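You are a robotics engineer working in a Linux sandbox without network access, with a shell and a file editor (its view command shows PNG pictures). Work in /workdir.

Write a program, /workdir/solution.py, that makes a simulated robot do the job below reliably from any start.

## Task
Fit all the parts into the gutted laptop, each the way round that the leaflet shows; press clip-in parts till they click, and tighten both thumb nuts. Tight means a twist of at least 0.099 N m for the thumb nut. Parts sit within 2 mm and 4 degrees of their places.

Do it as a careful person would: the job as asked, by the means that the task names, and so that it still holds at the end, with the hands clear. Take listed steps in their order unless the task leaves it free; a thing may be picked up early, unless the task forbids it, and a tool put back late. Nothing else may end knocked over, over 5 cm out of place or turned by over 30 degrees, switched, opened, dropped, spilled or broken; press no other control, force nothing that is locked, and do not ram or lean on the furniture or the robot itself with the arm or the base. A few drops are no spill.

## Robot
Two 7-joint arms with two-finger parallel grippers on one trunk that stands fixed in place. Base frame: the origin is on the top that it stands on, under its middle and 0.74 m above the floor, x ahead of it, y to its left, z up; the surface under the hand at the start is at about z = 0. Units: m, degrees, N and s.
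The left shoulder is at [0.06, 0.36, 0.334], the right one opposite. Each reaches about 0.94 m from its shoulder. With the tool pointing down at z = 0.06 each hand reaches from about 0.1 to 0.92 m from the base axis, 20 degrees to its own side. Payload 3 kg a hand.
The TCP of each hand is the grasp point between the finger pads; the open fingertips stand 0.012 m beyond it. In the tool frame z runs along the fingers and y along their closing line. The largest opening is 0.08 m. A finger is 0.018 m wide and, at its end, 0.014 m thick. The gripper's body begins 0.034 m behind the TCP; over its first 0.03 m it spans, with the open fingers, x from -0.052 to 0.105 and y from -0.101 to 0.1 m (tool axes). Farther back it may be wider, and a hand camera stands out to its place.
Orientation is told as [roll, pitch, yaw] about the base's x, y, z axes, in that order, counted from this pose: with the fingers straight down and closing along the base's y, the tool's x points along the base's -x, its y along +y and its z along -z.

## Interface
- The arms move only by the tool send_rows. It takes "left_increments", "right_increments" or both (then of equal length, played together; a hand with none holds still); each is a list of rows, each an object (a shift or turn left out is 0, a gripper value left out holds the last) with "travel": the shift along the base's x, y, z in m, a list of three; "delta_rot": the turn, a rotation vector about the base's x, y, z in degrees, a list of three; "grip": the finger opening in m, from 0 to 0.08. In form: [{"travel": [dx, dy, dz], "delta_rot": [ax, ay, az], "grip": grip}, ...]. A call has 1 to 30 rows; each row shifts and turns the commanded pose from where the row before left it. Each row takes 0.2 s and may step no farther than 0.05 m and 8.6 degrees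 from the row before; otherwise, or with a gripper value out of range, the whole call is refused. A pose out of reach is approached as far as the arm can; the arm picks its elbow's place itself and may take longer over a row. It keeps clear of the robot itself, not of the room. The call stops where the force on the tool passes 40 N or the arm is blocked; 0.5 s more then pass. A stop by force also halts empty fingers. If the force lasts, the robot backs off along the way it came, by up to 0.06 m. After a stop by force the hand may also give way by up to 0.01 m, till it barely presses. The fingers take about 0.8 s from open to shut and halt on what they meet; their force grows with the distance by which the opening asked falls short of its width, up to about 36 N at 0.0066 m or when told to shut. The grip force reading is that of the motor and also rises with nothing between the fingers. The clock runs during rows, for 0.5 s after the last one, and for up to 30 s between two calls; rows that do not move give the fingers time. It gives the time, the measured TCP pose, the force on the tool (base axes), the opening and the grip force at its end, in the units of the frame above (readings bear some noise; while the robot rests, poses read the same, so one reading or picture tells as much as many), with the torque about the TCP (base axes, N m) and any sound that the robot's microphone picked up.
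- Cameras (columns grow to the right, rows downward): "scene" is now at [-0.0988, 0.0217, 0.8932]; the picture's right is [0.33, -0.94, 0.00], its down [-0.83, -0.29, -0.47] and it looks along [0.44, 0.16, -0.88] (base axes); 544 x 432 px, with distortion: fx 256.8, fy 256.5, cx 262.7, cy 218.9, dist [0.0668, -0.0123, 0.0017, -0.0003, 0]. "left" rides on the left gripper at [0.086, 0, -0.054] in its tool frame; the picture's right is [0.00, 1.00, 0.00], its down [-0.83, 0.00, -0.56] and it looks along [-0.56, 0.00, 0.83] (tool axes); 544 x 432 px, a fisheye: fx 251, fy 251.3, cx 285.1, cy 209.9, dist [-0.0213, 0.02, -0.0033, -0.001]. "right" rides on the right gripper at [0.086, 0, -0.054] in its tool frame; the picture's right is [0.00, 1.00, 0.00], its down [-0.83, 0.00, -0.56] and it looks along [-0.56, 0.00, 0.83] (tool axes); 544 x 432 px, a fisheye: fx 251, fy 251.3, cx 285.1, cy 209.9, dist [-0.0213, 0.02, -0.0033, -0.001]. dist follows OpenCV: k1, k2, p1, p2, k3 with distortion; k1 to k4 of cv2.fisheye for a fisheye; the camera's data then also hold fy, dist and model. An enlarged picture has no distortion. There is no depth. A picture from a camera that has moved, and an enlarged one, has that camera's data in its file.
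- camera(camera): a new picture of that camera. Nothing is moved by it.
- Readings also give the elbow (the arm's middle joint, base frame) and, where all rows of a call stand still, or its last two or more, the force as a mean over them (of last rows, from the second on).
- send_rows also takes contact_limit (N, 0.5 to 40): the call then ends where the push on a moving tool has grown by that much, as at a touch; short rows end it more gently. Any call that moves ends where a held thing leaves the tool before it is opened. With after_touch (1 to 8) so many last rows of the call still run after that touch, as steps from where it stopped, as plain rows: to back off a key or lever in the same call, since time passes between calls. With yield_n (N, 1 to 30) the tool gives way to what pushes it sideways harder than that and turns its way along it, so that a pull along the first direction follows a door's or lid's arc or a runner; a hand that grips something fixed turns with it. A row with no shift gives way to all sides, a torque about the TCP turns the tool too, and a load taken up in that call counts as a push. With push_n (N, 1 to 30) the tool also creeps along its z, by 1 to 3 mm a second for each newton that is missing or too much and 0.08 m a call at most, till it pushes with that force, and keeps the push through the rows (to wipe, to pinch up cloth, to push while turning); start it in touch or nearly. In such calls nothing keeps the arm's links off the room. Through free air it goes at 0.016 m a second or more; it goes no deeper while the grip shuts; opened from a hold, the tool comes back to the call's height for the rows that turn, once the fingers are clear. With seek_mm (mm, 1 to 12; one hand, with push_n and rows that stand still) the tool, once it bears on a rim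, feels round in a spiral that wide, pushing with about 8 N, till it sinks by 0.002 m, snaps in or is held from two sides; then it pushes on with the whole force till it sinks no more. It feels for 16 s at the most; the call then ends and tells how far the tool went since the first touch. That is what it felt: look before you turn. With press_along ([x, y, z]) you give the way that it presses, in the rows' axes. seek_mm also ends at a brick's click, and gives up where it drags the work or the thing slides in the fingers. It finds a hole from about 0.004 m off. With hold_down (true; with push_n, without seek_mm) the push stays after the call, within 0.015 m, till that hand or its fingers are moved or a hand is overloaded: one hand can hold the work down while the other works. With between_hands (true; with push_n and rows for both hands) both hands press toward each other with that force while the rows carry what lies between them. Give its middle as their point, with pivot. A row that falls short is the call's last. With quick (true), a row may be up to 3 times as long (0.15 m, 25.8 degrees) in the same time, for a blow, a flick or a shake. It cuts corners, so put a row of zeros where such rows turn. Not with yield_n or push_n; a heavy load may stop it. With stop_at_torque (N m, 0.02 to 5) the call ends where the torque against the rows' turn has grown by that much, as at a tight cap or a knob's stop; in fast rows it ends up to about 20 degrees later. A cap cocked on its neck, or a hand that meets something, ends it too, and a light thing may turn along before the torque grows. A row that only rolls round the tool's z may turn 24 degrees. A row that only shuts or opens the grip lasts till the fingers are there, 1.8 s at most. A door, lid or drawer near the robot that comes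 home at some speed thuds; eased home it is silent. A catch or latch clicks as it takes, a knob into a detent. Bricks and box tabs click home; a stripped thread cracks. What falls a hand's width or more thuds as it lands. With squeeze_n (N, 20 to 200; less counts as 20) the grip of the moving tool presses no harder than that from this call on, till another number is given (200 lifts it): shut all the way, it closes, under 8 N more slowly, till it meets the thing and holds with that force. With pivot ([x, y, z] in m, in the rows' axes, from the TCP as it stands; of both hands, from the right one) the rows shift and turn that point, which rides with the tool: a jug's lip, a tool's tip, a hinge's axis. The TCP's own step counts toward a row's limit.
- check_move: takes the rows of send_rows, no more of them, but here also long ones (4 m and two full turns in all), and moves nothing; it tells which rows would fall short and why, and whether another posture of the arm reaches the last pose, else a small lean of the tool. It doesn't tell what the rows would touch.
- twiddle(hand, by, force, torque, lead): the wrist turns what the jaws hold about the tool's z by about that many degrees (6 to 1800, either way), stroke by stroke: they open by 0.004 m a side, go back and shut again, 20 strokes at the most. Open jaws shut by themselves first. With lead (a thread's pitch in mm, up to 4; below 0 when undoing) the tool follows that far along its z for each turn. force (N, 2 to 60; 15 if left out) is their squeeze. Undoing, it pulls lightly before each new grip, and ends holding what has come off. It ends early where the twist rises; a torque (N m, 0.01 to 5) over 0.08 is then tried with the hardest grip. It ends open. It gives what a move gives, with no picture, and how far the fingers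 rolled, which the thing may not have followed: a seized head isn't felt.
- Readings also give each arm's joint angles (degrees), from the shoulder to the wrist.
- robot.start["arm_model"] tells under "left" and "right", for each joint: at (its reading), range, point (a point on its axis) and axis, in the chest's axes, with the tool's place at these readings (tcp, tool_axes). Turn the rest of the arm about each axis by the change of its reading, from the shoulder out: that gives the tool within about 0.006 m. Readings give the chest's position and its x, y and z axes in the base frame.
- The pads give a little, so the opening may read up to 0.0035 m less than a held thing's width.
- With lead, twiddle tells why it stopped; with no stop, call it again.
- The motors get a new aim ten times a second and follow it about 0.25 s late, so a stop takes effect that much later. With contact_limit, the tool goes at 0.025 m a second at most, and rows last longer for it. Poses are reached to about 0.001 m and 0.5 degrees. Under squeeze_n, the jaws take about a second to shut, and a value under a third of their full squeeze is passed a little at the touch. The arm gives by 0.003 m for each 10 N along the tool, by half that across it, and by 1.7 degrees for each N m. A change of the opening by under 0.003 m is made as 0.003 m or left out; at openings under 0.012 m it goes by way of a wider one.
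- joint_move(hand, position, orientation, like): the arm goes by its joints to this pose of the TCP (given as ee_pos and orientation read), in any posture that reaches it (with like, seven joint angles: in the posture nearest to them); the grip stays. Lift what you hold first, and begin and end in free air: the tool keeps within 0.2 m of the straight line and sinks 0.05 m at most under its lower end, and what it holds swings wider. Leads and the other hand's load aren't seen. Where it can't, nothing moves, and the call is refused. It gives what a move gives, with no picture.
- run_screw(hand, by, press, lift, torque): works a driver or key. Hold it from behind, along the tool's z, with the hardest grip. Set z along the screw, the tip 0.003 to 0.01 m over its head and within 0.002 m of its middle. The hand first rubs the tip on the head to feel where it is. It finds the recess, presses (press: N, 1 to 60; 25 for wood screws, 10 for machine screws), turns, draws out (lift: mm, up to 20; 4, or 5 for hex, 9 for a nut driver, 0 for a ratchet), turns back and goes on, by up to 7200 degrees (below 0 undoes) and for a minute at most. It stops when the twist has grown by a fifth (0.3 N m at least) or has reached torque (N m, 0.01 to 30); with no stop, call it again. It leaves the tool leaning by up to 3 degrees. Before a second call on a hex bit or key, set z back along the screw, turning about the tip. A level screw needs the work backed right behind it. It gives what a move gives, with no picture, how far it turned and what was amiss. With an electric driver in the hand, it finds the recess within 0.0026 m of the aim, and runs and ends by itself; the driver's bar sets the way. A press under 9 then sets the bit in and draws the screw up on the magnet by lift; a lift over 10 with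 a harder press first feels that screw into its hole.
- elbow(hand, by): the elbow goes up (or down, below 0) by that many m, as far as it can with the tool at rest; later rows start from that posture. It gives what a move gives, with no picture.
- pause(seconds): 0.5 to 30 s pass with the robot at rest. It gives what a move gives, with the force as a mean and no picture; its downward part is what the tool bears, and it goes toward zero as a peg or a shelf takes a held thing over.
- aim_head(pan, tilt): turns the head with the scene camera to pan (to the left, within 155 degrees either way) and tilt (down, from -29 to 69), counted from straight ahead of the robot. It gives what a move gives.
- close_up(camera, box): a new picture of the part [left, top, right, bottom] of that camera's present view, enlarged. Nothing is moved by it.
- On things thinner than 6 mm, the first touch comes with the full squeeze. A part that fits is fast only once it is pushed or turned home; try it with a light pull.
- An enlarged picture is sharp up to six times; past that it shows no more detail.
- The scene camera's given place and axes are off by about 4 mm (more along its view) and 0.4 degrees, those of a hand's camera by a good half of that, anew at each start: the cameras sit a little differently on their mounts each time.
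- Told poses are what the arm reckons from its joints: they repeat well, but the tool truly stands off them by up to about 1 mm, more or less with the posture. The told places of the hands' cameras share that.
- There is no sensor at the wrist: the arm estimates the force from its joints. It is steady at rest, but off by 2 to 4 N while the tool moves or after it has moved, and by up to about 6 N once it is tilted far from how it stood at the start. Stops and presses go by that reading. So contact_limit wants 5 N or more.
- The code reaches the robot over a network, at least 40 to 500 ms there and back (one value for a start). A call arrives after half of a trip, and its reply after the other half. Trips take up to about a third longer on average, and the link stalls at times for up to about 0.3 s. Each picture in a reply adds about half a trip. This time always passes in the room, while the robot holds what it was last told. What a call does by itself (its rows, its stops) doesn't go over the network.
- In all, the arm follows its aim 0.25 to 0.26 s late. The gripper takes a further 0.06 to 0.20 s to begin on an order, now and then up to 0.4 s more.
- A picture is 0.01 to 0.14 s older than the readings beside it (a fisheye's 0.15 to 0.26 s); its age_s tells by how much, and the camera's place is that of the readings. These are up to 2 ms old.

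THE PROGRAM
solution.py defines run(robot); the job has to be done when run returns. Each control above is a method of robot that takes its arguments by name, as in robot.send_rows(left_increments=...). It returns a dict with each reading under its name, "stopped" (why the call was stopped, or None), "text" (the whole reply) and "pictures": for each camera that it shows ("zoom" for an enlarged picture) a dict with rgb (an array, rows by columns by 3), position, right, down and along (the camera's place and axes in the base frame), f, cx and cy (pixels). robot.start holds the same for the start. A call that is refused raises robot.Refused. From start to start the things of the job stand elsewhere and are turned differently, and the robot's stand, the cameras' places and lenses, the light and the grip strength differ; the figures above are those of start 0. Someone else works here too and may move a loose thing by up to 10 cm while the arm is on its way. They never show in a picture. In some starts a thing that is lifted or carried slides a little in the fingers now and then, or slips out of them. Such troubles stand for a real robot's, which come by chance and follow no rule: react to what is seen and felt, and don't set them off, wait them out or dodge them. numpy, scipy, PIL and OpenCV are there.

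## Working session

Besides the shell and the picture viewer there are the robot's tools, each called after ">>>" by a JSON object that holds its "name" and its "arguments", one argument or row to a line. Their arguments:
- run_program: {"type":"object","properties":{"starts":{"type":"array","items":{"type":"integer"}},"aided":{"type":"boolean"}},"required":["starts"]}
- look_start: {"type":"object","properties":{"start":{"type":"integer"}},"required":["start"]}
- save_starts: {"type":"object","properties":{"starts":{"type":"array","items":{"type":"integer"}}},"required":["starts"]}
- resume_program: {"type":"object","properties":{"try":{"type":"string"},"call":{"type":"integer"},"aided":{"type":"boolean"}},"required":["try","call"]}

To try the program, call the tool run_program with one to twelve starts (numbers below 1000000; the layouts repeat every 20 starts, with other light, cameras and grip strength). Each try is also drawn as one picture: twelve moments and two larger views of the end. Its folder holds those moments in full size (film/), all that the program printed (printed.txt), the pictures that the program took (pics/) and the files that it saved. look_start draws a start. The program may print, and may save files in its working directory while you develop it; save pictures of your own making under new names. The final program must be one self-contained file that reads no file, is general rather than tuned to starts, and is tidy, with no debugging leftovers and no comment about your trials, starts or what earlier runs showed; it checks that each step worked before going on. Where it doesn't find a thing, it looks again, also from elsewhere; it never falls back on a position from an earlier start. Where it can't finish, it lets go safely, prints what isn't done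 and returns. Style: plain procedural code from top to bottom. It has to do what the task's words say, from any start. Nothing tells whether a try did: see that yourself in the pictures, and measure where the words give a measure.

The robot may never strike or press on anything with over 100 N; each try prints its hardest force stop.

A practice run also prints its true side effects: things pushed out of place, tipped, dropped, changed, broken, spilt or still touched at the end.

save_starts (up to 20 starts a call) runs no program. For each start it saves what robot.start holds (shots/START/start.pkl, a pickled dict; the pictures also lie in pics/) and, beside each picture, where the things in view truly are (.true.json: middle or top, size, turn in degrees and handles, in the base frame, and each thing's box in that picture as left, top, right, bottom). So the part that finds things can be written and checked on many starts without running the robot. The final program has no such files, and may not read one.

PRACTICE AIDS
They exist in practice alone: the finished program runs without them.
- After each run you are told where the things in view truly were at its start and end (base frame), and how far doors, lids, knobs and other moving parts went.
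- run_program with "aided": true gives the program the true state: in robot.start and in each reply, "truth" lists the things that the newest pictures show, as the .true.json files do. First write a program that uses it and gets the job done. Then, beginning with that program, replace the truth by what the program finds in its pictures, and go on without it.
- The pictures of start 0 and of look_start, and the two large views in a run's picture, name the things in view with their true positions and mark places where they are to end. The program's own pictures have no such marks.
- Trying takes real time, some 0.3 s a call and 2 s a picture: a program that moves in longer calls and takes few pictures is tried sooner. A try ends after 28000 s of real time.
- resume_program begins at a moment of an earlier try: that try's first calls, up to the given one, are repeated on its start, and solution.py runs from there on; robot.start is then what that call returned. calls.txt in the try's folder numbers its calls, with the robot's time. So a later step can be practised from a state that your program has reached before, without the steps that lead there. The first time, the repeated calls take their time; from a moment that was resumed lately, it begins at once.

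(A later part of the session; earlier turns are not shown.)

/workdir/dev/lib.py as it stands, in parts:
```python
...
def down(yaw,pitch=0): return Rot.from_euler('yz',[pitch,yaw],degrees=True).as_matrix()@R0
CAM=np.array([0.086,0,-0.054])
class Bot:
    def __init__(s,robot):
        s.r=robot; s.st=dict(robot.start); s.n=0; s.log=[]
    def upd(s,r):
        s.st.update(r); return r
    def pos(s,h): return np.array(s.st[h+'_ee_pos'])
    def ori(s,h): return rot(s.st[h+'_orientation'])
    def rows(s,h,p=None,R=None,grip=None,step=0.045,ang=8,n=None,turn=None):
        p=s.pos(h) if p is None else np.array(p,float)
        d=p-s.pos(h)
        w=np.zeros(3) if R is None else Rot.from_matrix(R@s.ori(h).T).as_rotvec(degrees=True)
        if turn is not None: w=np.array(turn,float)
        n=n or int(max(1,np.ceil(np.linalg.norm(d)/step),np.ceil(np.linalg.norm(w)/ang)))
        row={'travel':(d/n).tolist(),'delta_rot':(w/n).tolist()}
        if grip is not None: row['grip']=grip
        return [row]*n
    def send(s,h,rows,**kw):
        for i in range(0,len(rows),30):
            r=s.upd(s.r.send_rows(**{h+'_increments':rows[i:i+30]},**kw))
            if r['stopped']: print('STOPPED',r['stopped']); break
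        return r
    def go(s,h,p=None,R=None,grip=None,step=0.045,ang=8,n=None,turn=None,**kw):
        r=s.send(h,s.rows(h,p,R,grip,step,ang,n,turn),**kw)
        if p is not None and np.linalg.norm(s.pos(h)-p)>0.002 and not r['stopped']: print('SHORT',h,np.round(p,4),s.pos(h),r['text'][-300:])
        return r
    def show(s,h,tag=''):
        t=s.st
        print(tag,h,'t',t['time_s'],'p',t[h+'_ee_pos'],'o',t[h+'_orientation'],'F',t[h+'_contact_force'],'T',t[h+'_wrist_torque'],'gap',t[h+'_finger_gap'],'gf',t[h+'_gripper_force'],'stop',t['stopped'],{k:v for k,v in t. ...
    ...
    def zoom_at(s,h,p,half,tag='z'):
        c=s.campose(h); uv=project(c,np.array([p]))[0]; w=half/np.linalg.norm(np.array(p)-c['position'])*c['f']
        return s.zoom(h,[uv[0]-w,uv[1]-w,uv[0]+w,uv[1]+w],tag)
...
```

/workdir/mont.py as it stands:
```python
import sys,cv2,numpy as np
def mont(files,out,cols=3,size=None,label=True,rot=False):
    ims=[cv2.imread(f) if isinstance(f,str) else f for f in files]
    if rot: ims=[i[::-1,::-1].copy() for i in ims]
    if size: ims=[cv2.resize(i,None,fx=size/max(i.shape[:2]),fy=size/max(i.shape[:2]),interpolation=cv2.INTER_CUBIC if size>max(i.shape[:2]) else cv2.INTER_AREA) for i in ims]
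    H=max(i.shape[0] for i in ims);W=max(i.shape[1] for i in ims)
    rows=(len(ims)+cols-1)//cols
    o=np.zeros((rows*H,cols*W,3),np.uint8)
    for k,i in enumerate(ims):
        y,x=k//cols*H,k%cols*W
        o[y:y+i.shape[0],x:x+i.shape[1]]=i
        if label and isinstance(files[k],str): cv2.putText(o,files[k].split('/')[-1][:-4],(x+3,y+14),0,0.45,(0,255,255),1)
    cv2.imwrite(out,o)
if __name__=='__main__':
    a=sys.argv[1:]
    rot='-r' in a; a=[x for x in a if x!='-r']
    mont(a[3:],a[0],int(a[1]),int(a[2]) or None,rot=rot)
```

View /workdir/pics/a.png

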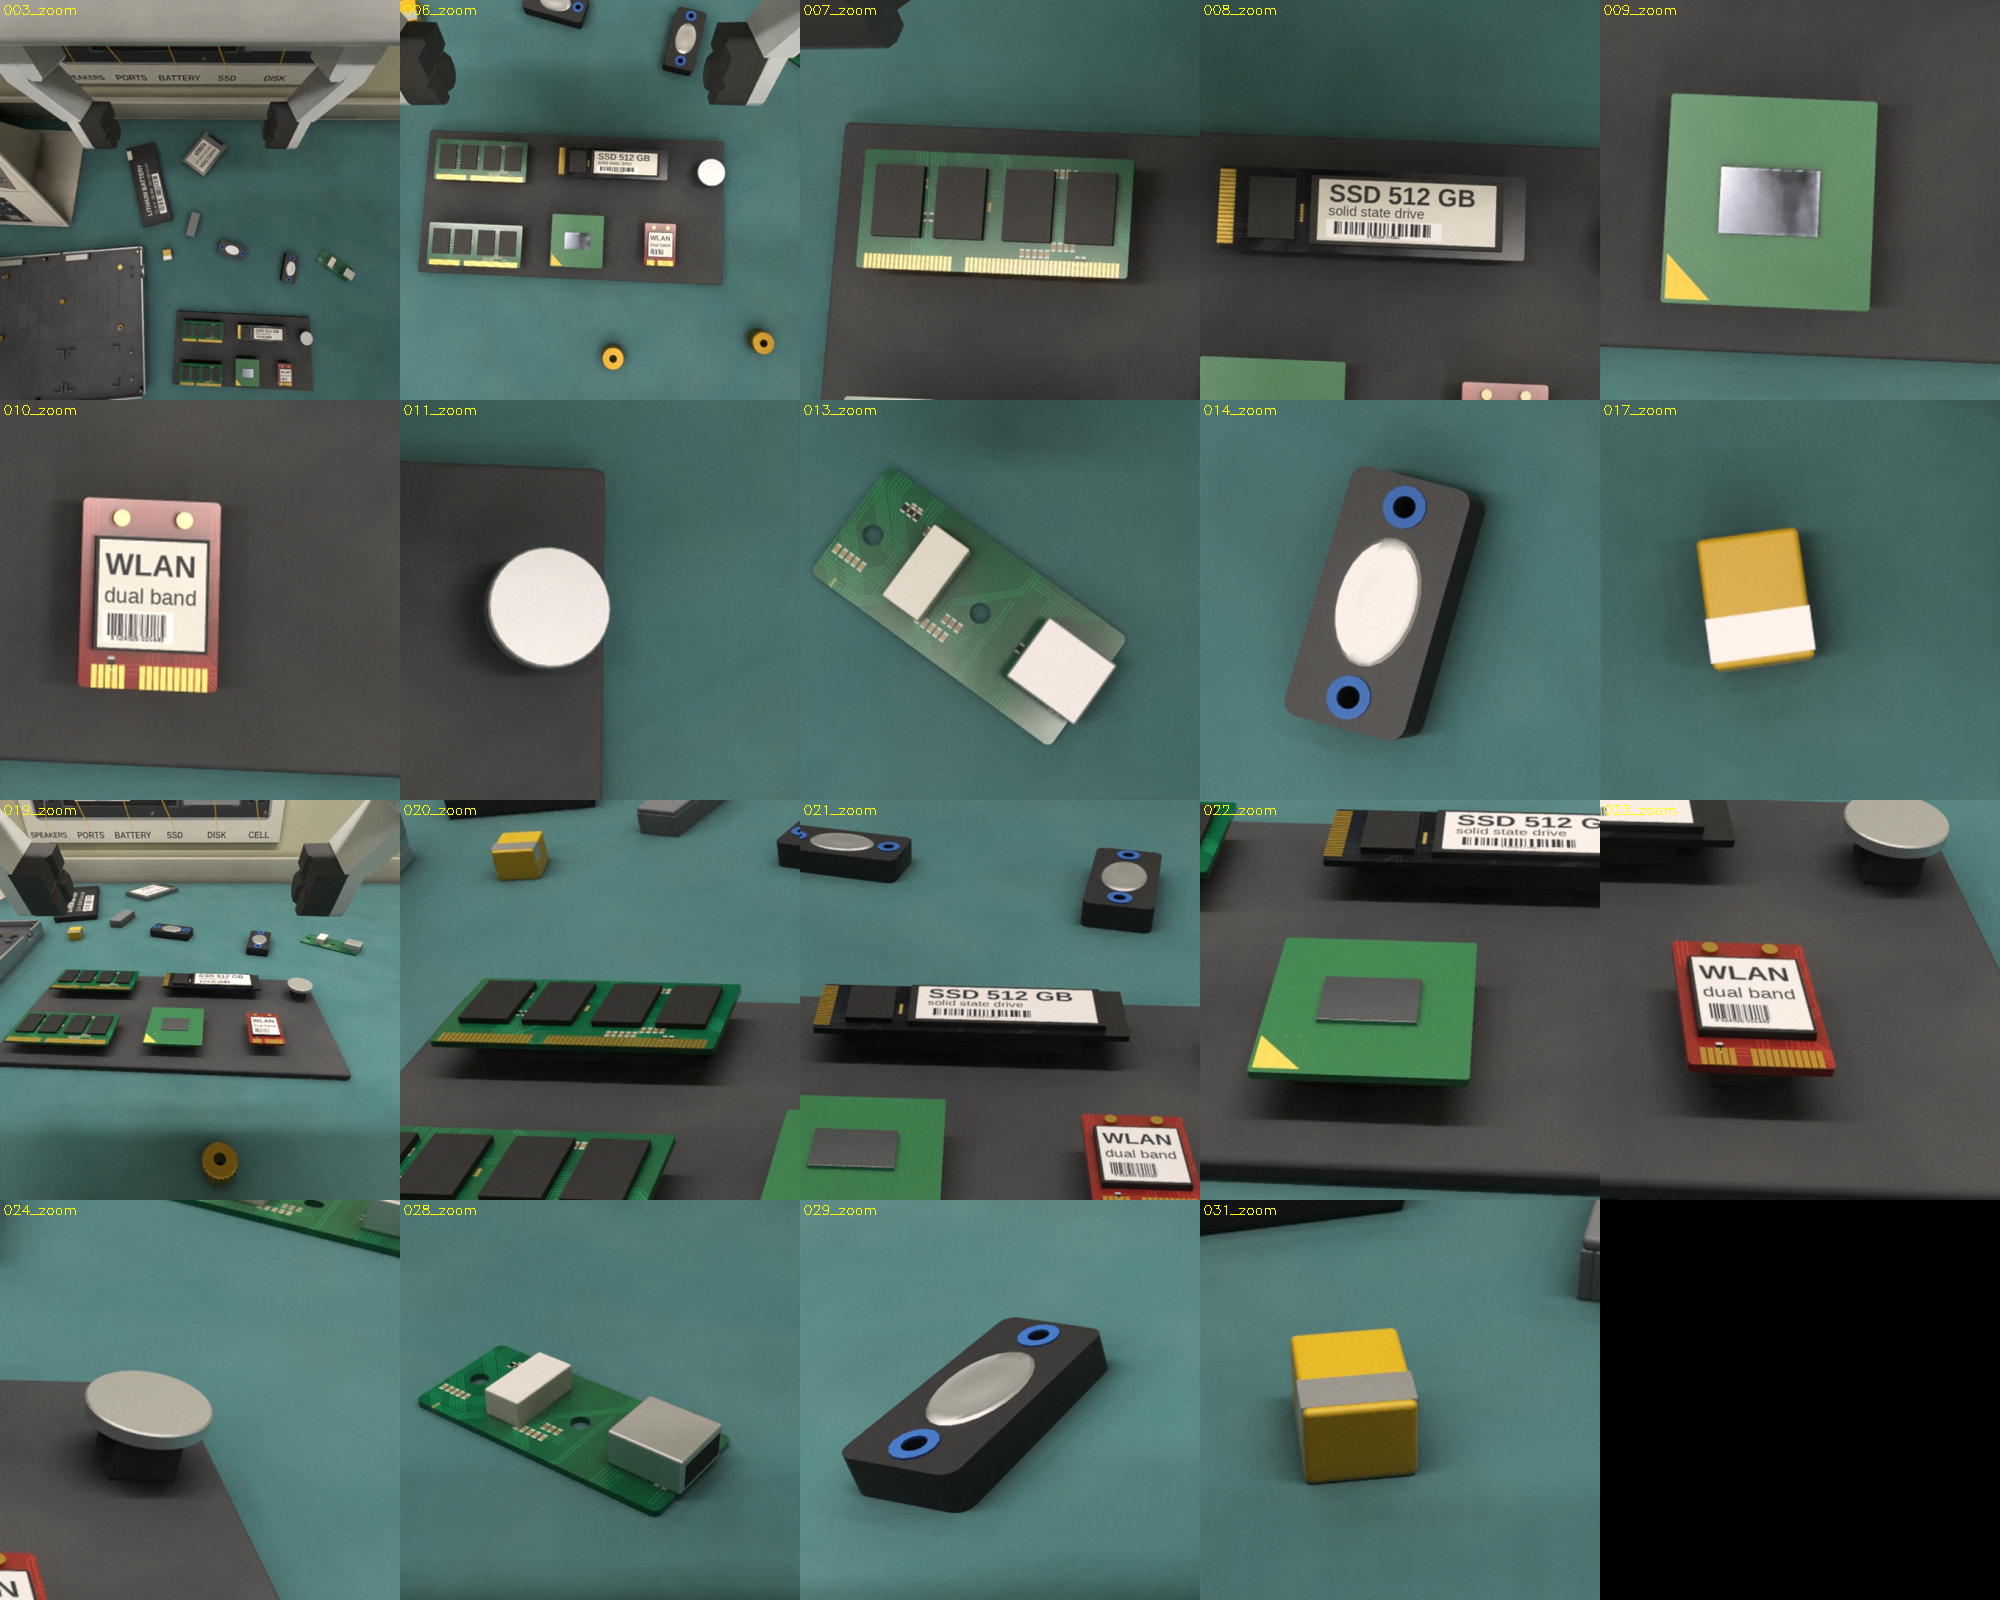

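```bash
cd /workdir; cat > solution.py <<'EOF'
import sys; sys.path.insert(0,'/workdir/dev')
from lib import *
import time
def run(robot):
    b=Bot(robot)
    h='right'
    t0=time.time()
    b.go(h,[0.45,-0.35,0.06],down(0)); b.show(h,'arrive')
    for i in range(2): b.send(h,[{}]); b.show(h,'zero')
    for i in range(4): b.send(h,[{'travel':[0.0003,0,0]}]); b.show(h,'x+.3')
    for i in range(4): b.send(h,[{'travel':[0,-0.0003,0]}]); b.show(h,'y-.3')
    for i in range(2): b.send(h,[{'travel':[-0.001,0.001,0]}]); b.show(h,'-1,+1')
    for i in range(3): b.send(h,[{'delta_rot':[0,0,0.3]}]); b.show(h,'yaw.3')
    for i in range(3): b.go(h,[0.45,-0.35,0.06],down(0)); b.show(h,'servo')
    for i in range(3): b.send(h,[{'travel':[0,0,-0.005]}]*2); b.show(h,'z-10')
    print('real',time.time()-t0)
    for g in (0.04,0.038,0.036,0.03,0.02,0.01,0.0):
        b.send(h,[{'grip':g}]); b.show(h,'grip %g'%g)
    r=b.send(h,[{'travel':[0,0,-0.002]}]*14,contact_limit=6); b.show(h,'touch'); print(r['text'])
    b.send(h,[{}]*3); b.show(h,'still')
    for i in range(5): b.send(h,[{'travel':[0,0,-0.001]}]); b.show(h,'z-1')
    r=b.send(h,[{}]*5,push_n=20); b.show(h,'push'); print(r['text'])
    b.send(h,[{}]*3); b.show(h,'still')
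    b.send(h,[{'travel':[0,0,0.01]}]); b.show(h,'up10')
    print('real',time.time()-t0)
    print(robot.check_move(right_increments=[{'travel':[-0.3,0,0]}]))
    print(robot.check_move(right_increments=[{'travel':[0.1,0,0]}]))
    print(robot.check_move(right_increments=[{'travel':[0,0.9,0.1]}]))
    print('real',time.time()-t0)
EOF
```

```text
(no output)
```

>>> {"name": "run_program", "arguments": {
  "starts": [0]
}}

```text
start 0: the program ran to its end; ended at 46 s after 42 calls; force stops 0; side effects: none; picture: runs/008_start0/film.png
truly, at the start (base frame, m): gutted laptop middle [0.338, 0.308, 0.009], turned -85.0 degrees; main board middle [0.189, 0.72, 0.018], turned 116.0 degrees; heat sink middle [0.376, 0.605, 0.009], turned -77.0 degrees; cooling fan middle [0.371, 0.789, 0.005], turned -166.0 degrees; port board middle [0.431, -0.2, 0.005], turned 54.0 degrees; laptop speaker middle [0.427, -0.115, 0.005], turned -104.0 degrees; laptop speaker middle [0.459, -0.012, 0.005], turned -17.0 degrees; processor middle [0.27, -0.03, 0.015], turned -93.0 degrees; ram module middle [0.267, 0.044, 0.016], turned -93.0 degrees; ram module middle [0.329, 0.041, 0.016], turned -93.0 degrees; solid state stick middle [0.327, -0.057, 0.016], turned -93.0 degrees; wifi card middle [0.267, -0.09, 0.016], turned -93.0 degrees; coin cell middle [0.319, -0.129, 0.016], turned -93.0 degrees; thumb nut middle [0.195, -0.165, 0.005], turned 28.0 degrees; charging jack middle [0.451, 0.104, 0.006], turned 8.0 degrees; hinge cover middle [0.127, 0.151, 0.005], turned -150.0 degrees
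truly, at the end (base frame, m): gutted laptop middle [0.338, 0.308, 0.009], turned -85.0 degrees; main board middle [0.189, 0.72, 0.018], turned 116.0 degrees; heat sink middle [0.376, 0.605, 0.009], turned -77.0 degrees; cooling fan middle [0.371, 0.789, 0.005], turned -166.0 degrees; port board middle [0.431, -0.2, 0.005], turned 54.0 degrees; laptop speaker middle [0.427, -0.115, 0.005], turned -104.0 degrees; laptop speaker middle [0.459, -0.012, 0.005], turned -17.0 degrees; processor middle [0.27, -0.03, 0.015], turned -93.0 degrees; ram module middle [0.267, 0.044, 0.016], turned -93.0 degrees; ram module middle [0.329, 0.041, 0.016], turned -93.0 degrees; solid state stick middle [0.327, -0.057, 0.016], turned -93.0 degrees; wifi card middle [0.267, -0.09, 0.016], turned -93.0 degrees; coin cell middle [0.319, -0.129, 0.016], turned -93.0 degrees; thumb nut middle [0.195, -0.165, 0.005], turned 28.0 degrees; charging jack middle [0.451, 0.104, 0.006], turned 8.0 degrees; hinge cover middle [0.127, 0.151, 0.005], turned -150.0 degrees
.27, 0.23] gap 0.0 gf 28.0 stop None {}
z-1 right t 40.2 p [0.4505, -0.3503, 0.0125] o [0.0, -0.1, 0.0] F [-5.8, -0.9, 12.5] T [0.03, -0.28, 0.26] gap 0.0 gf 28.0 stop None {}
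z-1 right t 41.1 p [0.4505, -0.3503, 0.0125] o [0.0, -0.1, 0.0] F [-7.0, -0.9, 15.8] T [0.03, -0.24, 0.25] gap 0.0 gf 28.1 stop None {}
push right t 42.9 p [0.4505, -0.3503, 0.0125] o [0.0, -0.1, 0.0] F [-8.7, -1.0, 21.1] T [0.03, -0.21, 0.25] gap 0.0 gf 28.5 stop None {}
time_s: 42.9
left_ee_pos: [0.5271, 0.4164, 0.2931]
left_orientation: [0.0, -0.1, 0.0]
left_contact_force: [0.2, -0.7, 0.1]
left_mean force: [0.2, -0.7, 0.15]
left_wrist_torque: [0.11, 0.03, 0.03]
left_finger_gap: 0.08
left_gripper_force: 0.1
left_joint angles: [-5.5, -10.5, -1.4, 136.7, -0.3, 53.8, -6.7]
left_elbow: [0.0831, 0.3639, 0.66]
right_ee_pos: [0.4505, -0.3503, 0.0125]
right_orientation: [0.0, -0.1, 0.0]
right_contact_force: [-8.7, -1.0, 21.1]
right_mean force: [-8.39, -0.97, 20.09]
right_wrist_torque: [0.03, -0.21, 0.25]
right_finger_gap: 0.0
right_gripper_force: 28.5
right_joint angles: [4.7, 21.9, -1.4, 154.2, 7.9, 3.9, -4.5]
right_elbow: [0.254, -0.346, 0.5969]
right joints allow a turn about the tool's z of: [170.0, -260.0]
chest position: [0.0, 0.0001, 0.334]
chest axes: [[1.0, 0.0, 0.0003], [0.0, 1.0, -0.0002], [-0.0003, 0.0002, 1.0]]
head pan, tilt: [19.5, 62.0]
still right t 44.3 p [0.4505, -0.3503, 0.0125] o [0.0, -0.1, 0.0] F [-8.6, -0.9, 21.0] T [0.03, -0.21, 0.25] gap 0.0 gf 27.9 stop None {}
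up10 right t 45.2 p [0.4499, -0.3503, 0.0156] o [0.0, 0.0, 0.0] F [-2.7, -1.0, -1.2] T [0.11, -0.2, -0.02] gap 0.0 gf 27.4 stop None {}
real 9.572056293487549
{'stopped': None, 'text': 'right hand would fall short: row 1 (row 1: joint 4, 6 at its end (1 is at the shoulder); short by 0.122 m and 0.0 degrees; no clear posture reaches the last pose from here)', 'right hand would fall short': 'row 1 (row 1: joint 4, 6 at its end (1 is at the shoulder); short by 0.122 m and 0.0 degrees; no clear posture reaches the last pose from here)', 'pictures': {}}
{'stopped': None, 'text': 'every row is in reach', 'every row is in reach': '', 'pictures': {}}
{'stopped': None, 'text': 'right hand would fall short: row 1 (row 1: the arm is stretched; short by 0.204 m and 0.0 degrees; no clear posture reaches the last pose from here)', 'right hand would fall short': 'row 1 (row 1: the arm is stretched; short by 0.204 m and 0.0 degrees; no clear posture reaches the last pose from here)', 'pictures': {}}
real 10.1518714427948
```

```bash
cd /workdir; cat runs/008_start0/printed.txt | grep -v -E '^(left|chest|head)' | cut -c1-900
```

```text
arrive right t 2.6 p [0.4492, -0.3505, 0.0592] o [0.2, -0.1, 0.1] F [-0.4, -1.4, -1.0] T [0.2, 0.02, 0.22] gap 0.08 gf 0.1 stop None {}
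zero right t 3.6 p [0.4495, -0.35, 0.0595] o [0.0, 0.0, 0.0] F [-0.2, -1.2, -1.0] T [0.21, 0.04, 0.23] gap 0.08 gf 0.0 stop None {}
zero right t 4.6 p [0.4495, -0.35, 0.0595] o [0.0, 0.0, 0.0] F [-0.2, -1.3, -1.0] T [0.22, 0.04, 0.23] gap 0.08 gf 0.0 stop None {}
x+.3 right t 5.5 p [0.4504, -0.3504, 0.0594] o [0.0, 0.0, 0.0] F [-1.9, -2.0, -0.5] T [0.35, -0.24, 0.21] gap 0.08 gf 0.1 stop None {}
x+.3 right t 6.5 p [0.4506, -0.3503, 0.0595] o [0.0, 0.0, 0.0] F [-1.4, -2.1, -0.4] T [0.37, -0.19, 0.21] gap 0.08 gf 0.0 stop None {}
x+.3 right t 7.4 p [0.4505, -0.3503, 0.0595] o [0.0, 0.0, 0.0] F [-1.4, -2.3, -0.4] T [0.39, -0.19, 0.21] gap 0.08 gf 0.0 stop None {}
x+.3 right t 8.4 p [0.4516, -0.3497, 0.0594] o [0.0, 0.0, 0.0] F [-2.0, -1.1, -0.5] T [0.19, -0.26, 0.21] gap 0.08 gf 0.1 stop None {}
y-.3 right t 9.4 p [0.4516, -0.3497, 0.0595] o [0.0, 0.0, 0.0] F [-2.0, -1.1, -0.5] T [0.19, -0.26, 0.21] gap 0.08 gf 0.1 stop None {}
y-.3 right t 10.4 p [0.4519, -0.3507, 0.0594] o [0.0, 0.0, 0.0] F [-0.9, 0.0, -0.2] T [0.13, -0.13, 0.19] gap 0.08 gf 0.1 stop None {}
y-.3 right t 11.3 p [0.4519, -0.3507, 0.0595] o [0.0, 0.0, 0.0] F [-0.9, 0.0, -0.2] T [0.14, -0.13, 0.19] gap 0.08 gf 0.0 stop None {}
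y-.3 right t 12.3 p [0.4519, -0.3507, 0.0595] o [0.0, 0.0, 0.0] F [-1.0, 0.0, -0.2] T [0.13, -0.14, 0.19] gap 0.08 gf 0.1 stop None {}
-1,+1 right t 13.3 p [0.4504, -0.3504, 0.0594] o [0.0, -0.1, 0.0] F [-0.7, -0.6, -2.2] T [0.31, -0.05, 0.05] gap 0.08 gf 0.1 stop None {}
-1,+1 right t 14.2 p [0.4492, -0.3496, 0.0596] o [0.0, -0.1, 0.0] F [-0.9, -0.6, -2.6] T [0.19, -0.06, 0.12] gap 0.08 gf 0.0 stop None {}
yaw.3 right t 15.2 p [0.4492, -0.3496, 0.0595] o [0.0, 0.0, 0.0] F [-0.7, -0.6, -2.7] T [0.19, -0.04, 0.12] gap 0.08 gf 0.1 stop None {}
yaw.3 right t 16.1 p [0.4492, -0.3496, 0.0595] o [0.0, 0.0, 0.5] F [-1.4, 0.1, -2.7] T [-0.01, -0.2, 0.11] gap 0.08 gf 0.0 stop None {}
yaw.3 right t 17.1 p [0.4492, -0.3496, 0.0595] o [0.0, 0.0, 1.0] F [-0.8, 0.3, -1.8] T [0.06, -0.16, 0.13] gap 0.08 gf 0.0 stop None {}
servo right t 18.1 p [0.4502, -0.3492, 0.0605] o [0.0, 0.0, 0.0] F [1.2, 0.4, -1.2] T [-0.02, 0.36, 0.1] gap 0.08 gf 0.1 stop None {}
servo right t 19.0 p [0.4495, -0.3505, 0.0592] o [0.0, 0.0, 0.0] F [1.6, 0.1, 0.0] T [0.07, 0.19, 0.01] gap 0.08 gf 0.1 stop None {}
servo right t 19.9 p [0.4507, -0.35, 0.0603] o [0.0, -0.1, 0.0] F [1.7, -0.7, -2.0] T [-0.01, 0.27, 0.0] gap 0.08 gf 0.1 stop None {}
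z-10 right t 21.1 p [0.4504, -0.3501, 0.0499] o [0.0, 0.0, 0.0] F [-0.4, 0.4, -0.1] T [-0.06, 0.0, 0.14] gap 0.08 gf 0.0 stop None {}
z-10 right t 22.3 p [0.4504, -0.3504, 0.0404] o [0.0, 0.0, 0.0] F [-0.3, -0.2, -1.3] T [0.12, 0.02, 0.18] gap 0.08 gf 0.1 stop None {}
z-10 right t 23.4 p [0.4509, -0.35, 0.0306] o [0.0, 0.0, 0.0] F [1.2, 0.4, -1.3] T [0.03, 0.25, 0.28] gap 0.08 gf 0.0 stop None {}
real 4.850806713104248
grip 0.04 right t 24.8 p [0.4507, -0.3501, 0.0305] o [0.0, 0.0, 0.0] F [1.2, 0.5, -1.4] T [0.02, 0.24, 0.28] gap 0.04 gf 0.0 stop None {}
grip 0.038 right t 26.3 p [0.4506, -0.3501, 0.0305] o [0.0, 0.0, 0.0] F [1.1, 0.4, -1.3] T [0.03, 0.23, 0.27] gap 0.0368 gf 0.1 stop None {}
grip 0.036 right t 27.2 p [0.4507, -0.3501, 0.0305] o [0.0, 0.0, 0.0] F [1.1, 0.4, -1.4] T [0.02, 0.23, 0.27] gap 0.0368 gf 0.1 stop None {}
grip 0.03 right t 28.4 p [0.4506, -0.3501, 0.0304] o [0.0, 0.0, 0.0] F [1.2, 0.5, -1.5] T [0.02, 0.24, 0.27] gap 0.03 gf 0.0 stop None {}
grip 0.02 right t 29.5 p [0.4506, -0.3501, 0.0304] o [0.0, 0.0, 0.0] F [1.3, 0.5, -1.4] T [0.02, 0.25, 0.27] gap 0.02 gf 0.0 stop None {}
grip 0.01 right t 30.6 p [0.4506, -0.3501, 0.0303] o [0.0, 0.0, 0.0] F [1.2, 0.5, -1.4] T [0.02, 0.24, 0.28] gap 0.01 gf 0.1 stop None {}
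grip 0 right t 31.8 p [0.4506, -0.3501, 0.0303] o [0.0, 0.0, 0.0] F [1.2, 0.5, -1.4] T [0.03, 0.23, 0.27] gap 0.0 gf 28.1 stop None {}
STOPPED stopped in row 11 (right hand): the force on the tool changed by as much as was asked; the commanded pose now lies on the row's line, as far along as the tool got
touch right t 34.8 p [0.4504, -0.3503, 0.0125] o [0.0, 0.0, 0.0] F [-2.1, -0.8, 1.0] T [0.03, -0.33, 0.25] gap 0.0 gf 28.2 stop stopped in row 11 (right hand): the force on the tool changed by as much as was asked; the commanded pose now lies on the row's line, as far along as the tool got {}
time_s: 34.8
right_ee_pos: [0.4504, -0.3503, 0.0125]
right_orientation: [0.0, 0.0, 0.0]
right_contact_force: [-2.1, -0.8, 1.0]
right_wrist_torque: [0.03, -0.33, 0.25]
right_finger_gap: 0.0
right_gripper_force: 28.2
right_joint angles: [4.7, 21.8, -1.5, 154.2, 7.8, 4.0, -4.5]
right_elbow: [0.2531, -0.3461, 0.597]
right joints allow a turn about the tool's z of: [170.0, -260.0]
stopped in row 11 (right hand): the force on the tool changed by as much as was asked; the commanded pose now lies on the row's line, as far along as the tool got
still right t 36.4 p [0.4505, -0.3503, 0.0125] o [0.0, 0.0, 0.0] F [-2.4, -0.9, 1.1] T [0.04, -0.33, 0.25] gap 0.0 gf 27.9 stop None {}
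z-1 right t 37.3 p [0.4505, -0.3503, 0.0125] o [0.0, 0.0, 0.0] F [-3.5, -0.9, 4.2] T [0.03, -0.31, 0.27] gap 0.0 gf 27.9 stop None {}
z-1 right t 38.2 p [0.4505, -0.3503, 0.0125] o [0.0, 0.0, 0.0] F [-4.1, -0.9, 6.9] T [0.04, -0.31, 0.24] gap 0.0 gf 27.9 stop None {}
z-1 right t 39.2 p [0.4505, -0.3503, 0.0125] o [0.0, 0.0, 0.0] F [-5.2, -0.8, 9.9] T [0.02, -0.27, 0.23] gap 0.0 gf 28.0 stop None {}
z-1 right t 40.2 p [0.4505, -0.3503, 0.0125] o [0.0, -0.1, 0.0] F [-5.8, -0.9, 12.5] T [0.03, -0.28, 0.26] gap 0.0 gf 28.0 stop None {}
z-1 right t 41.1 p [0.4505, -0.3503, 0.0125] o [0.0, -0.1, 0.0] F [-7.0, -0.9, 15.8] T [0.03, -0.24, 0.25] gap 0.0 gf 28.1 stop None {}
push right t 42.9 p [0.4505, -0.3503, 0.0125] o [0.0, -0.1, 0.0] F [-8.7, -1.0, 21.1] T [0.03, -0.21, 0.25] gap 0.0 gf 28.5 stop None {}
time_s: 42.9
right_ee_pos: [0.4505, -0.3503, 0.0125]
right_orientation: [0.0, -0.1, 0.0]
right_contact_force: [-8.7, -1.0, 21.1]
right_mean force: [-8.39, -0.97, 20.09]
right_wrist_torque: [0.03, -0.21, 0.25]
right_finger_gap: 0.0
right_gripper_force: 28.5
right_joint angles: [4.7, 21.9, -1.4, 154.2, 7.9, 3.9, -4.5]
right_elbow: [0.254, -0.346, 0.5969]
right joints allow a turn about the tool's z of: [170.0, -260.0]
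still right t 44.3 p [0.4505, -0.3503, 0.0125] o [0.0, -0.1, 0.0] F [-8.6, -0.9, 21.0] T [0.03, -0.21, 0.25] gap 0.0 gf 27.9 stop None {}
up10 right t 45.2 p [0.4499, -0.3503, 0.0156] o [0.0, 0.0, 0.0] F [-2.7, -1.0, -1.2] T [0.11, -0.2, -0.02] gap 0.0 gf 27.4 stop None {}
real 9.572056293487549
{'stopped': None, 'text': 'right hand would fall short: row 1 (row 1: joint 4, 6 at its end (1 is at the shoulder); short by 0.122 m and 0.0 degrees; no clear posture reaches the last pose from here)', 'right hand would fall short': 'row 1 (row 1: joint 4, 6 at its end (1 is at the shoulder); short by 0.122 m and 0.0 degrees; no clear posture reaches the last pose from here)', 'pictures': {}}
{'stopped': None, 'text': 'every row is in reach', 'every row is in reach': '', 'pictures': {}}
{'stopped': None, 'text': 'right hand would fall short: row 1 (row 1: the arm is stretched; short by 0.204 m and 0.0 degrees; no clear posture reaches the last pose from here)', 'right hand would fall short': 'row 1 (row 1: the arm is stretched; short by 0.204 m and 0.0 degrees; no clear posture reaches the last pose from here)', 'pictures': {}}
real 10.1518714427948
```

```bash
cd /workdir; python3 - <<'EOF'
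import re
s=open('dev/lib.py').read()
s=s.replace("""        s.r=robot; s.st=dict(robot.start); s.n=0; s.log=[]""","""        s.r=robot; s.st=dict(robot.start); s.n=0; s.log=[]
        s.cmd={h:[s.pos(h),s.ori(h)] for h in ('left','right')}""")
s=s.replace("""        p=s.pos(h) if p is None else np.array(p,float)
        d=p-s.pos(h)
        w=np.zeros(3) if R is None else Rot.from_matrix(R@s.ori(h).T).as_rotvec(degrees=True)""","""        p=s.cmd[h][0] if p is None else np.array(p,float)
        d=p-s.cmd[h][0]
        w=np.zeros(3) if R is None else Rot.from_matrix(R@s.cmd[h][1].T).as_rotvec(degrees=True)""")
s=s.replace("""            if r['stopped']: print('STOPPED',r['stopped']); break""","""            for row in rows[i:i+30]:
                s.cmd[h]=[s.cmd[h][0]+row.get('travel',[0,0,0]),Rot.from_rotvec(row.get('delta_rot',[0,0,0]),degrees=True).as_matrix()@s.cmd[h][1]]
            if r['stopped'] or 'short' in r['text'] or 'push_n' in kw: s.cmd[h]=[s.pos(h),s.ori(h)]
            if r['stopped']: print('STOPPED',r['stopped']); break""")
open('dev/lib.py','w').write(s)
EOF
cat > solution.py <<'EOF'
import sys; sys.path.insert(0,'/workdir/dev')
from lib import *
def run(robot):
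    b=Bot(robot)
    C=np.array([0.346,0.073]); a=np.radians(-92)
    L=lambda x,y,z=0.005:[C[0]+x*np.cos(a)-y*np.sin(a),C[1]+x*np.sin(a)+y*np.cos(a),z]
    b.go('left',[0.3,0.6,0.36]); b.go('right',[0.4,-0.3,0.33])
    h='right'
    def views(h,lst):
        for (x,y,z,yaw,pitch,targets) in lst:
            R=down(yaw,pitch); cam=np.array(L(x,y,z))
            b.go(h,cam-R@CAM,R); b.send(h,[{}]); b.show(h)
            b.zoom_at(h,L(0,0),0.19,'lapall')
            for t in targets: b.zoom_at(h,L(*t),0.055,'lap')
    G=[(x,y) for x in (-0.13,-0.045,0.045,0.13) for y in (-0.07,0.06)]
    views('right',[(0.07,-0.05,0.23,0,25,G[4:]),(0.24,0,0.18,80,0,G[4:]),(0.08,-0.18,0.18,0,0,G[4:]),(0.18,0.10,0.22,130,10,G[4:])])
    b.go('right',[0.4,-0.1,0.33],down(60)); b.go('right',[0.4,-0.35,0.33],down(0))
    views('left',[(-0.07,-0.05,0.23,0,25,G[:4]),(-0.24,0,0.18,-80,0,G[:4]),(-0.06,-0.18,0.18,0,0,G[:4]),(0.04,0.02,0.22,70,10,G[:4])])
EOF
```

```text
(no output)
```

>>> {"name": "run_program", "arguments": {
  "starts": [12],
  "aided": true
}}

```text
start 12: the program crashed; ended at 10 s after 5 calls; force stops 0; side effects: none; picture: runs/009_start12/film.png
truly, at the start (base frame, m): gutted laptop middle [0.346, 0.073, 0.009], turned -92.0 degrees; main board middle [0.367, 0.551, 0.015], turned -81.0 degrees; heat sink middle [0.405, 0.342, 0.009], turned -90.0 degrees; cooling fan middle [0.407, 0.461, 0.005], turned -86.0 degrees; port board middle [0.376, -0.249, 0.005], turned -109.0 degrees; laptop speaker middle [0.631, -0.024, 0.005], turned 178.0 degrees; laptop speaker middle [0.517, -0.058, 0.005], turned 101.0 degrees; processor middle [0.244, -0.274, 0.015], turned -91.0 degrees; ram module middle [0.239, -0.2, 0.016], turned -91.0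 degrees; ram module middle [0.301, -0.201, 0.016], turned -91.0 degrees; solid state stick middle [0.301, -0.299, 0.016], turned -91.0 degrees; wifi card middle [0.242, -0.334, 0.016], turned -91.0 degrees; coin cell middle [0.295, -0.371, 0.016], turned -91.0 degrees; thumb nut middle [0.516, 0.0, 0.005], turned -167.0 degrees; charging jack middle [0.178, -0.274, 0.006], turned -15.0 degrees; hinge cover middle [0.294, -0.444, 0.005], turned 147.0 degrees
truly, at the end (base frame, m): gutted laptop middle [0.346, 0.073, 0.009], turned -92.0 degrees; main board middle [0.367, 0.551, 0.015], turned -81.0 degrees; heat sink middle [0.405, 0.342, 0.009], turned -90.0 degrees; cooling fan middle [0.407, 0.461, 0.005], turned -86.0 degrees; port board middle [0.376, -0.249, 0.005], turned -109.0 degrees; laptop speaker middle [0.631, -0.024, 0.005], turned 178.0 degrees; laptop speaker middle [0.517, -0.058, 0.005], turned 101.0 degrees; processor middle [0.244, -0.274, 0.015], turned -91.0 degrees; ram module middle [0.239, -0.2, 0.016], turned -91.0 degrees; ram module middle [0.301, -0.201, 0.016], turned -91.0 degrees; solid state stick middle [0.301, -0.299, 0.016], turned -91.0 degrees; wifi card middle [0.242, -0.334, 0.016], turned -91.0 degrees; coin cell middle [0.295, -0.371, 0.016], turned -91.0 degrees; thumb nut middle [0.516, 0.0, 0.005], turned -167.0 degrees; thumb nut middle [0.174, 0.098, 0.005], turned 180.0 degrees; charging jack middle [0.178, -0.274, 0.006], turned -15.0 degrees
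 right t 9.4 p [0.348, 0.0045, 0.1444] o [0.0, 24.8, 0.1] F [-0.8, -0.1, -1.1] T [-0.09, -0.05, 0.09] gap 0.0801 gf 0.1 stop None {}
Traceback (most recent call last):
  File "solution.py", line 16, in run
    views('right',[(0.07,-0.05,0.23,0,25,G[4:]),(0.24,0,0.18,80,0,G[4:]),(0.08,-0.18,0.18,0,0,G[4:]),(0.18,0.10,0.22,130,10,G[4:])])
    ~~~~~^^^^^^^^^^^^^^^^^^^^^^^^^^^^^^^^^^^^^^^^^^^^^^^^^^^^^^^^^^^^^^^^^^^^^^^^^^^^^^^^^^^^^^^^^^^^^^^^^^^^^^^^^^^^^^^^^^^^^^^^^^^
  File "solution.py", line 13, in views
    b.zoom_at(h,L(0,0),0.19,'lapall')
    ~~~~~~~~~^^^^^^^^^^^^^^^^^^^^^^^^
  File "/workdir/dev/lib.py", line 53, in zoom_at
    return s.zoom(h,[uv[0]-w,uv[1]-w,uv[0]+w,uv[1]+w],tag)
           ~~~~~~^^^^^^^^^^^^^^^^^^^^^^^^^^^^^^^^^^^^^^^^^
  File "/workdir/dev/lib.py", line 47, in zoom
    r=s.r.close_up(camera=c,box=[int(round(b)) for b in box]); return s.keep(r['pictures']['zoom'],tag,r.get('truth'),c)
Refused: 556 is not a number from 0 to 544
```

```bash
cd /workdir; python3 - <<'EOF'
s=open('dev/lib.py').read()
s=s.replace("""        r=s.r.close_up(camera=c,box=[int(round(b)) for b in box])""","""        box=np.clip(box,0,[544,432,544,432])
        if box[2]-box[0]<20 or box[3]-box[1]<20: return None
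        r=s.r.close_up(camera=c,box=[int(round(b)) for b in box])""")
open('dev/lib.py','w').write(s)
EOF
```

```text
(no output)
```

>>> {"name": "run_program", "arguments": {
  "starts": [12],
  "aided": true
}}

```text
start 12: the program ran to its end; ended at 46 s after 60 calls; force stops 0; side effects: none; picture: runs/010_start12/film.png
truly, at the start (base frame, m): gutted laptop middle [0.346, 0.073, 0.009], turned -92.0 degrees; main board middle [0.367, 0.551, 0.015], turned -81.0 degrees; heat sink middle [0.405, 0.342, 0.009], turned -90.0 degrees; cooling fan middle [0.407, 0.461, 0.005], turned -86.0 degrees; port board middle [0.376, -0.249, 0.005], turned -109.0 degrees; laptop speaker middle [0.631, -0.024, 0.005], turned 178.0 degrees; laptop speaker middle [0.517, -0.058, 0.005], turned 101.0 degrees; processor middle [0.244, -0.274, 0.015], turned -91.0 degrees; ram module middle [0.239, -0.2, 0.016], turned -91.0 degrees; ram module middle [0.301, -0.201, 0.016], turned -91.0 degrees; solid state stick middle [0.301, -0.299, 0.016], turned -91.0 degrees; wifi card middle [0.242, -0.334, 0.016], turned -91.0 degrees; coin cell middle [0.295, -0.371, 0.016], turned -91.0 degrees; thumb nut middle [0.516, 0.0, 0.005], turned -167.0 degrees; charging jack middle [0.178, -0.274, 0.006], turned -15.0 degrees; hinge cover middle [0.294, -0.444, 0.005], turned 147.0 degrees
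truly, at the end (base frame, m): gutted laptop middle [0.346, 0.073, 0.009], turned -92.0 degrees; main board middle [0.367, 0.551, 0.015], turned -81.0 degrees; heat sink middle [0.405, 0.342, 0.009], turned -90.0 degrees; cooling fan middle [0.407, 0.461, 0.005], turned -86.0 degrees; port board middle [0.376, -0.249, 0.005], turned -109.0 degrees; laptop speaker middle [0.631, -0.024, 0.005], turned 178.0 degrees; laptop speaker middle [0.517, -0.058, 0.005], turned 101.0 degrees; processor middle [0.244, -0.274, 0.015], turned -91.0 degrees; ram module middle [0.239, -0.2, 0.016], turned -91.0 degrees; ram module middle [0.301, -0.201, 0.016], turned -91.0 degrees; solid state stick middle [0.301, -0.299, 0.016], turned -91.0 degrees; wifi card middle [0.242, -0.334, 0.016], turned -91.0 degrees; coin cell middle [0.295, -0.371, 0.016], turned -91.0 degrees; thumb nut middle [0.516, 0.0, 0.005], turned -167.0 degrees; thumb nut middle [0.174, 0.098, 0.005], turned 180.0 degrees; charging jack middle [0.178, -0.274, 0.006], turned -15.0 degrees
 right t 9.4 p [0.348, 0.0045, 0.1444] o [0.0, 24.8, 0.1] F [-0.8, -0.1, -1.1] T [-0.09, -0.05, 0.09] gap 0.0801 gf 0.1 stop None {}
 right t 13.6 p [0.3521, -0.0818, 0.1258] o [0.1, 0.2, 80.1] F [0.5, 0.5, 0.4] T [-0.03, 0.06, 0.06] gap 0.0801 gf 0.1 stop None {}
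 right t 17.6 p [0.2485, -0.0012, 0.1259] o [0.0, -0.1, 0.2] F [-0.8, -2.2, 1.0] T [0.22, -0.2, 0.09] gap 0.0801 gf 0.0 stop None {}
 right t 23.0 p [0.3896, -0.0538, 0.1518] o [-0.3, 10.1, 130.0] F [-0.4, 0.1, -0.9] T [-0.1, -0.14, 0.07] gap 0.0801 gf 0.0 stop None {}
SHORT right [ 0.4  -0.1   0.33] [ 0.3987 -0.1018  0.3301] 0.1
right_joint angles: [-83.8, 35.8, 127.3, 139.4, -30.7, 67.4, 2.5]
right_elbow: [0.1409, -0.496, 0.62]
right joints allow a turn about the tool's z of: [130.0, -240.0]
chest position: [0.0, -0.0001, 0.334]
chest axes: [[1.0, 0.0, 0.0], [0.0, 1.0, 0.0], [0.0, 0.0, 1.0]]
head pan, tilt: [7.4, 61.2]
SHORT right [ 0.4  -0.35  0.33] [ 0.3984 -0.3513  0.3293] joint angles: [-125.1, 55.3, 134.1, 151.8, -37.3, 76.8, 34.9]
right_elbow: [-0.022, -0.58, 0.5611]
right joints allow a turn about the tool's z of: [100.0, -270.0]
chest position: [0.0, -0.0001, 0.334]
chest axes: [[1.0, -0.0001, 0.0], [0.0001, 1.0, 0.0], [0.0, 0.0, 1.0]]
head pan, tilt: [7.4, 61.2]
SHORT left [0.3536 0.1447 0.1447] [0.3525 0.1462 0.146 ] t_joint angles: [-125.1, 55.4, 134.3, 151.8, -37.3, 76.9, 34.8]
right_elbow: [-0.022, -0.58, 0.5611]
left joints allow a turn about the tool's z of: [220.0, -90.0]
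chest position: [0.0, -0.0002, 0.334]
chest axes: [[1.0, -0.0002, 0.0], [0.0002, 1.0, 0.0], [0.0, 0.0, 1.0]]
head pan, tilt: [7.4, 61.2]
 left t 32.1 p [0.3528, 0.1463, 0.1461] o [-0.1, 24.9, -0.2] F [0.1, -0.6, 0.3] T [0.02, 0.01, 0.14] gap 0.0801 gf 0.1 stop None {}
 left t 37.0 p [0.3688, 0.2292, 0.1274] o [-0.1, 0.0, -80.1] F [-0.2, 0.1, -0.5] T [0.0, -0.29, 0.05] gap 0.0801 gf 0.0 stop None {}
 left t 41.2 p [0.2533, 0.1402, 0.1269] o [0.1, 0.1, -0.1] F [0.6, 1.9, -1.2] T [-0.1, -0.15, 0.07] gap 0.0801 gf 0.0 stop None {}
SHORT left [0.3904 0.1031 0.1519] [0.3892 0.1044 0.1535] .1
right_joint angles: [-125.1, 55.4, 134.3, 151.8, -37.4, 77.0, 34.8]
right_elbow: [-0.022, -0.58, 0.5611]
left joints allow a turn about the tool's z of: [290.0, -60.0]
chest position: [0.0, -0.0001, 0.334]
chest axes: [[1.0, 0.0, 0.0], [0.0, 1.0, 0.0], [0.0, 0.0, 1.0]]
head pan, tilt: [7.4, 61.2]
 left t 45.0 p [0.3888, 0.1044, 0.1533] o [0.2, 9.8, 70.0] F [-0.6, -0.6, -0.8] T [0.09, -0.05, 0.08] gap 0.0801 gf 0.1 stop None {}
```

```bash
cd /workdir; f=($(ls runs/010_start12/pics/*zoom.png)); python3 mont.py -r pics/a.png 10 200 ${f[@]}
```

```text
(no output)
```

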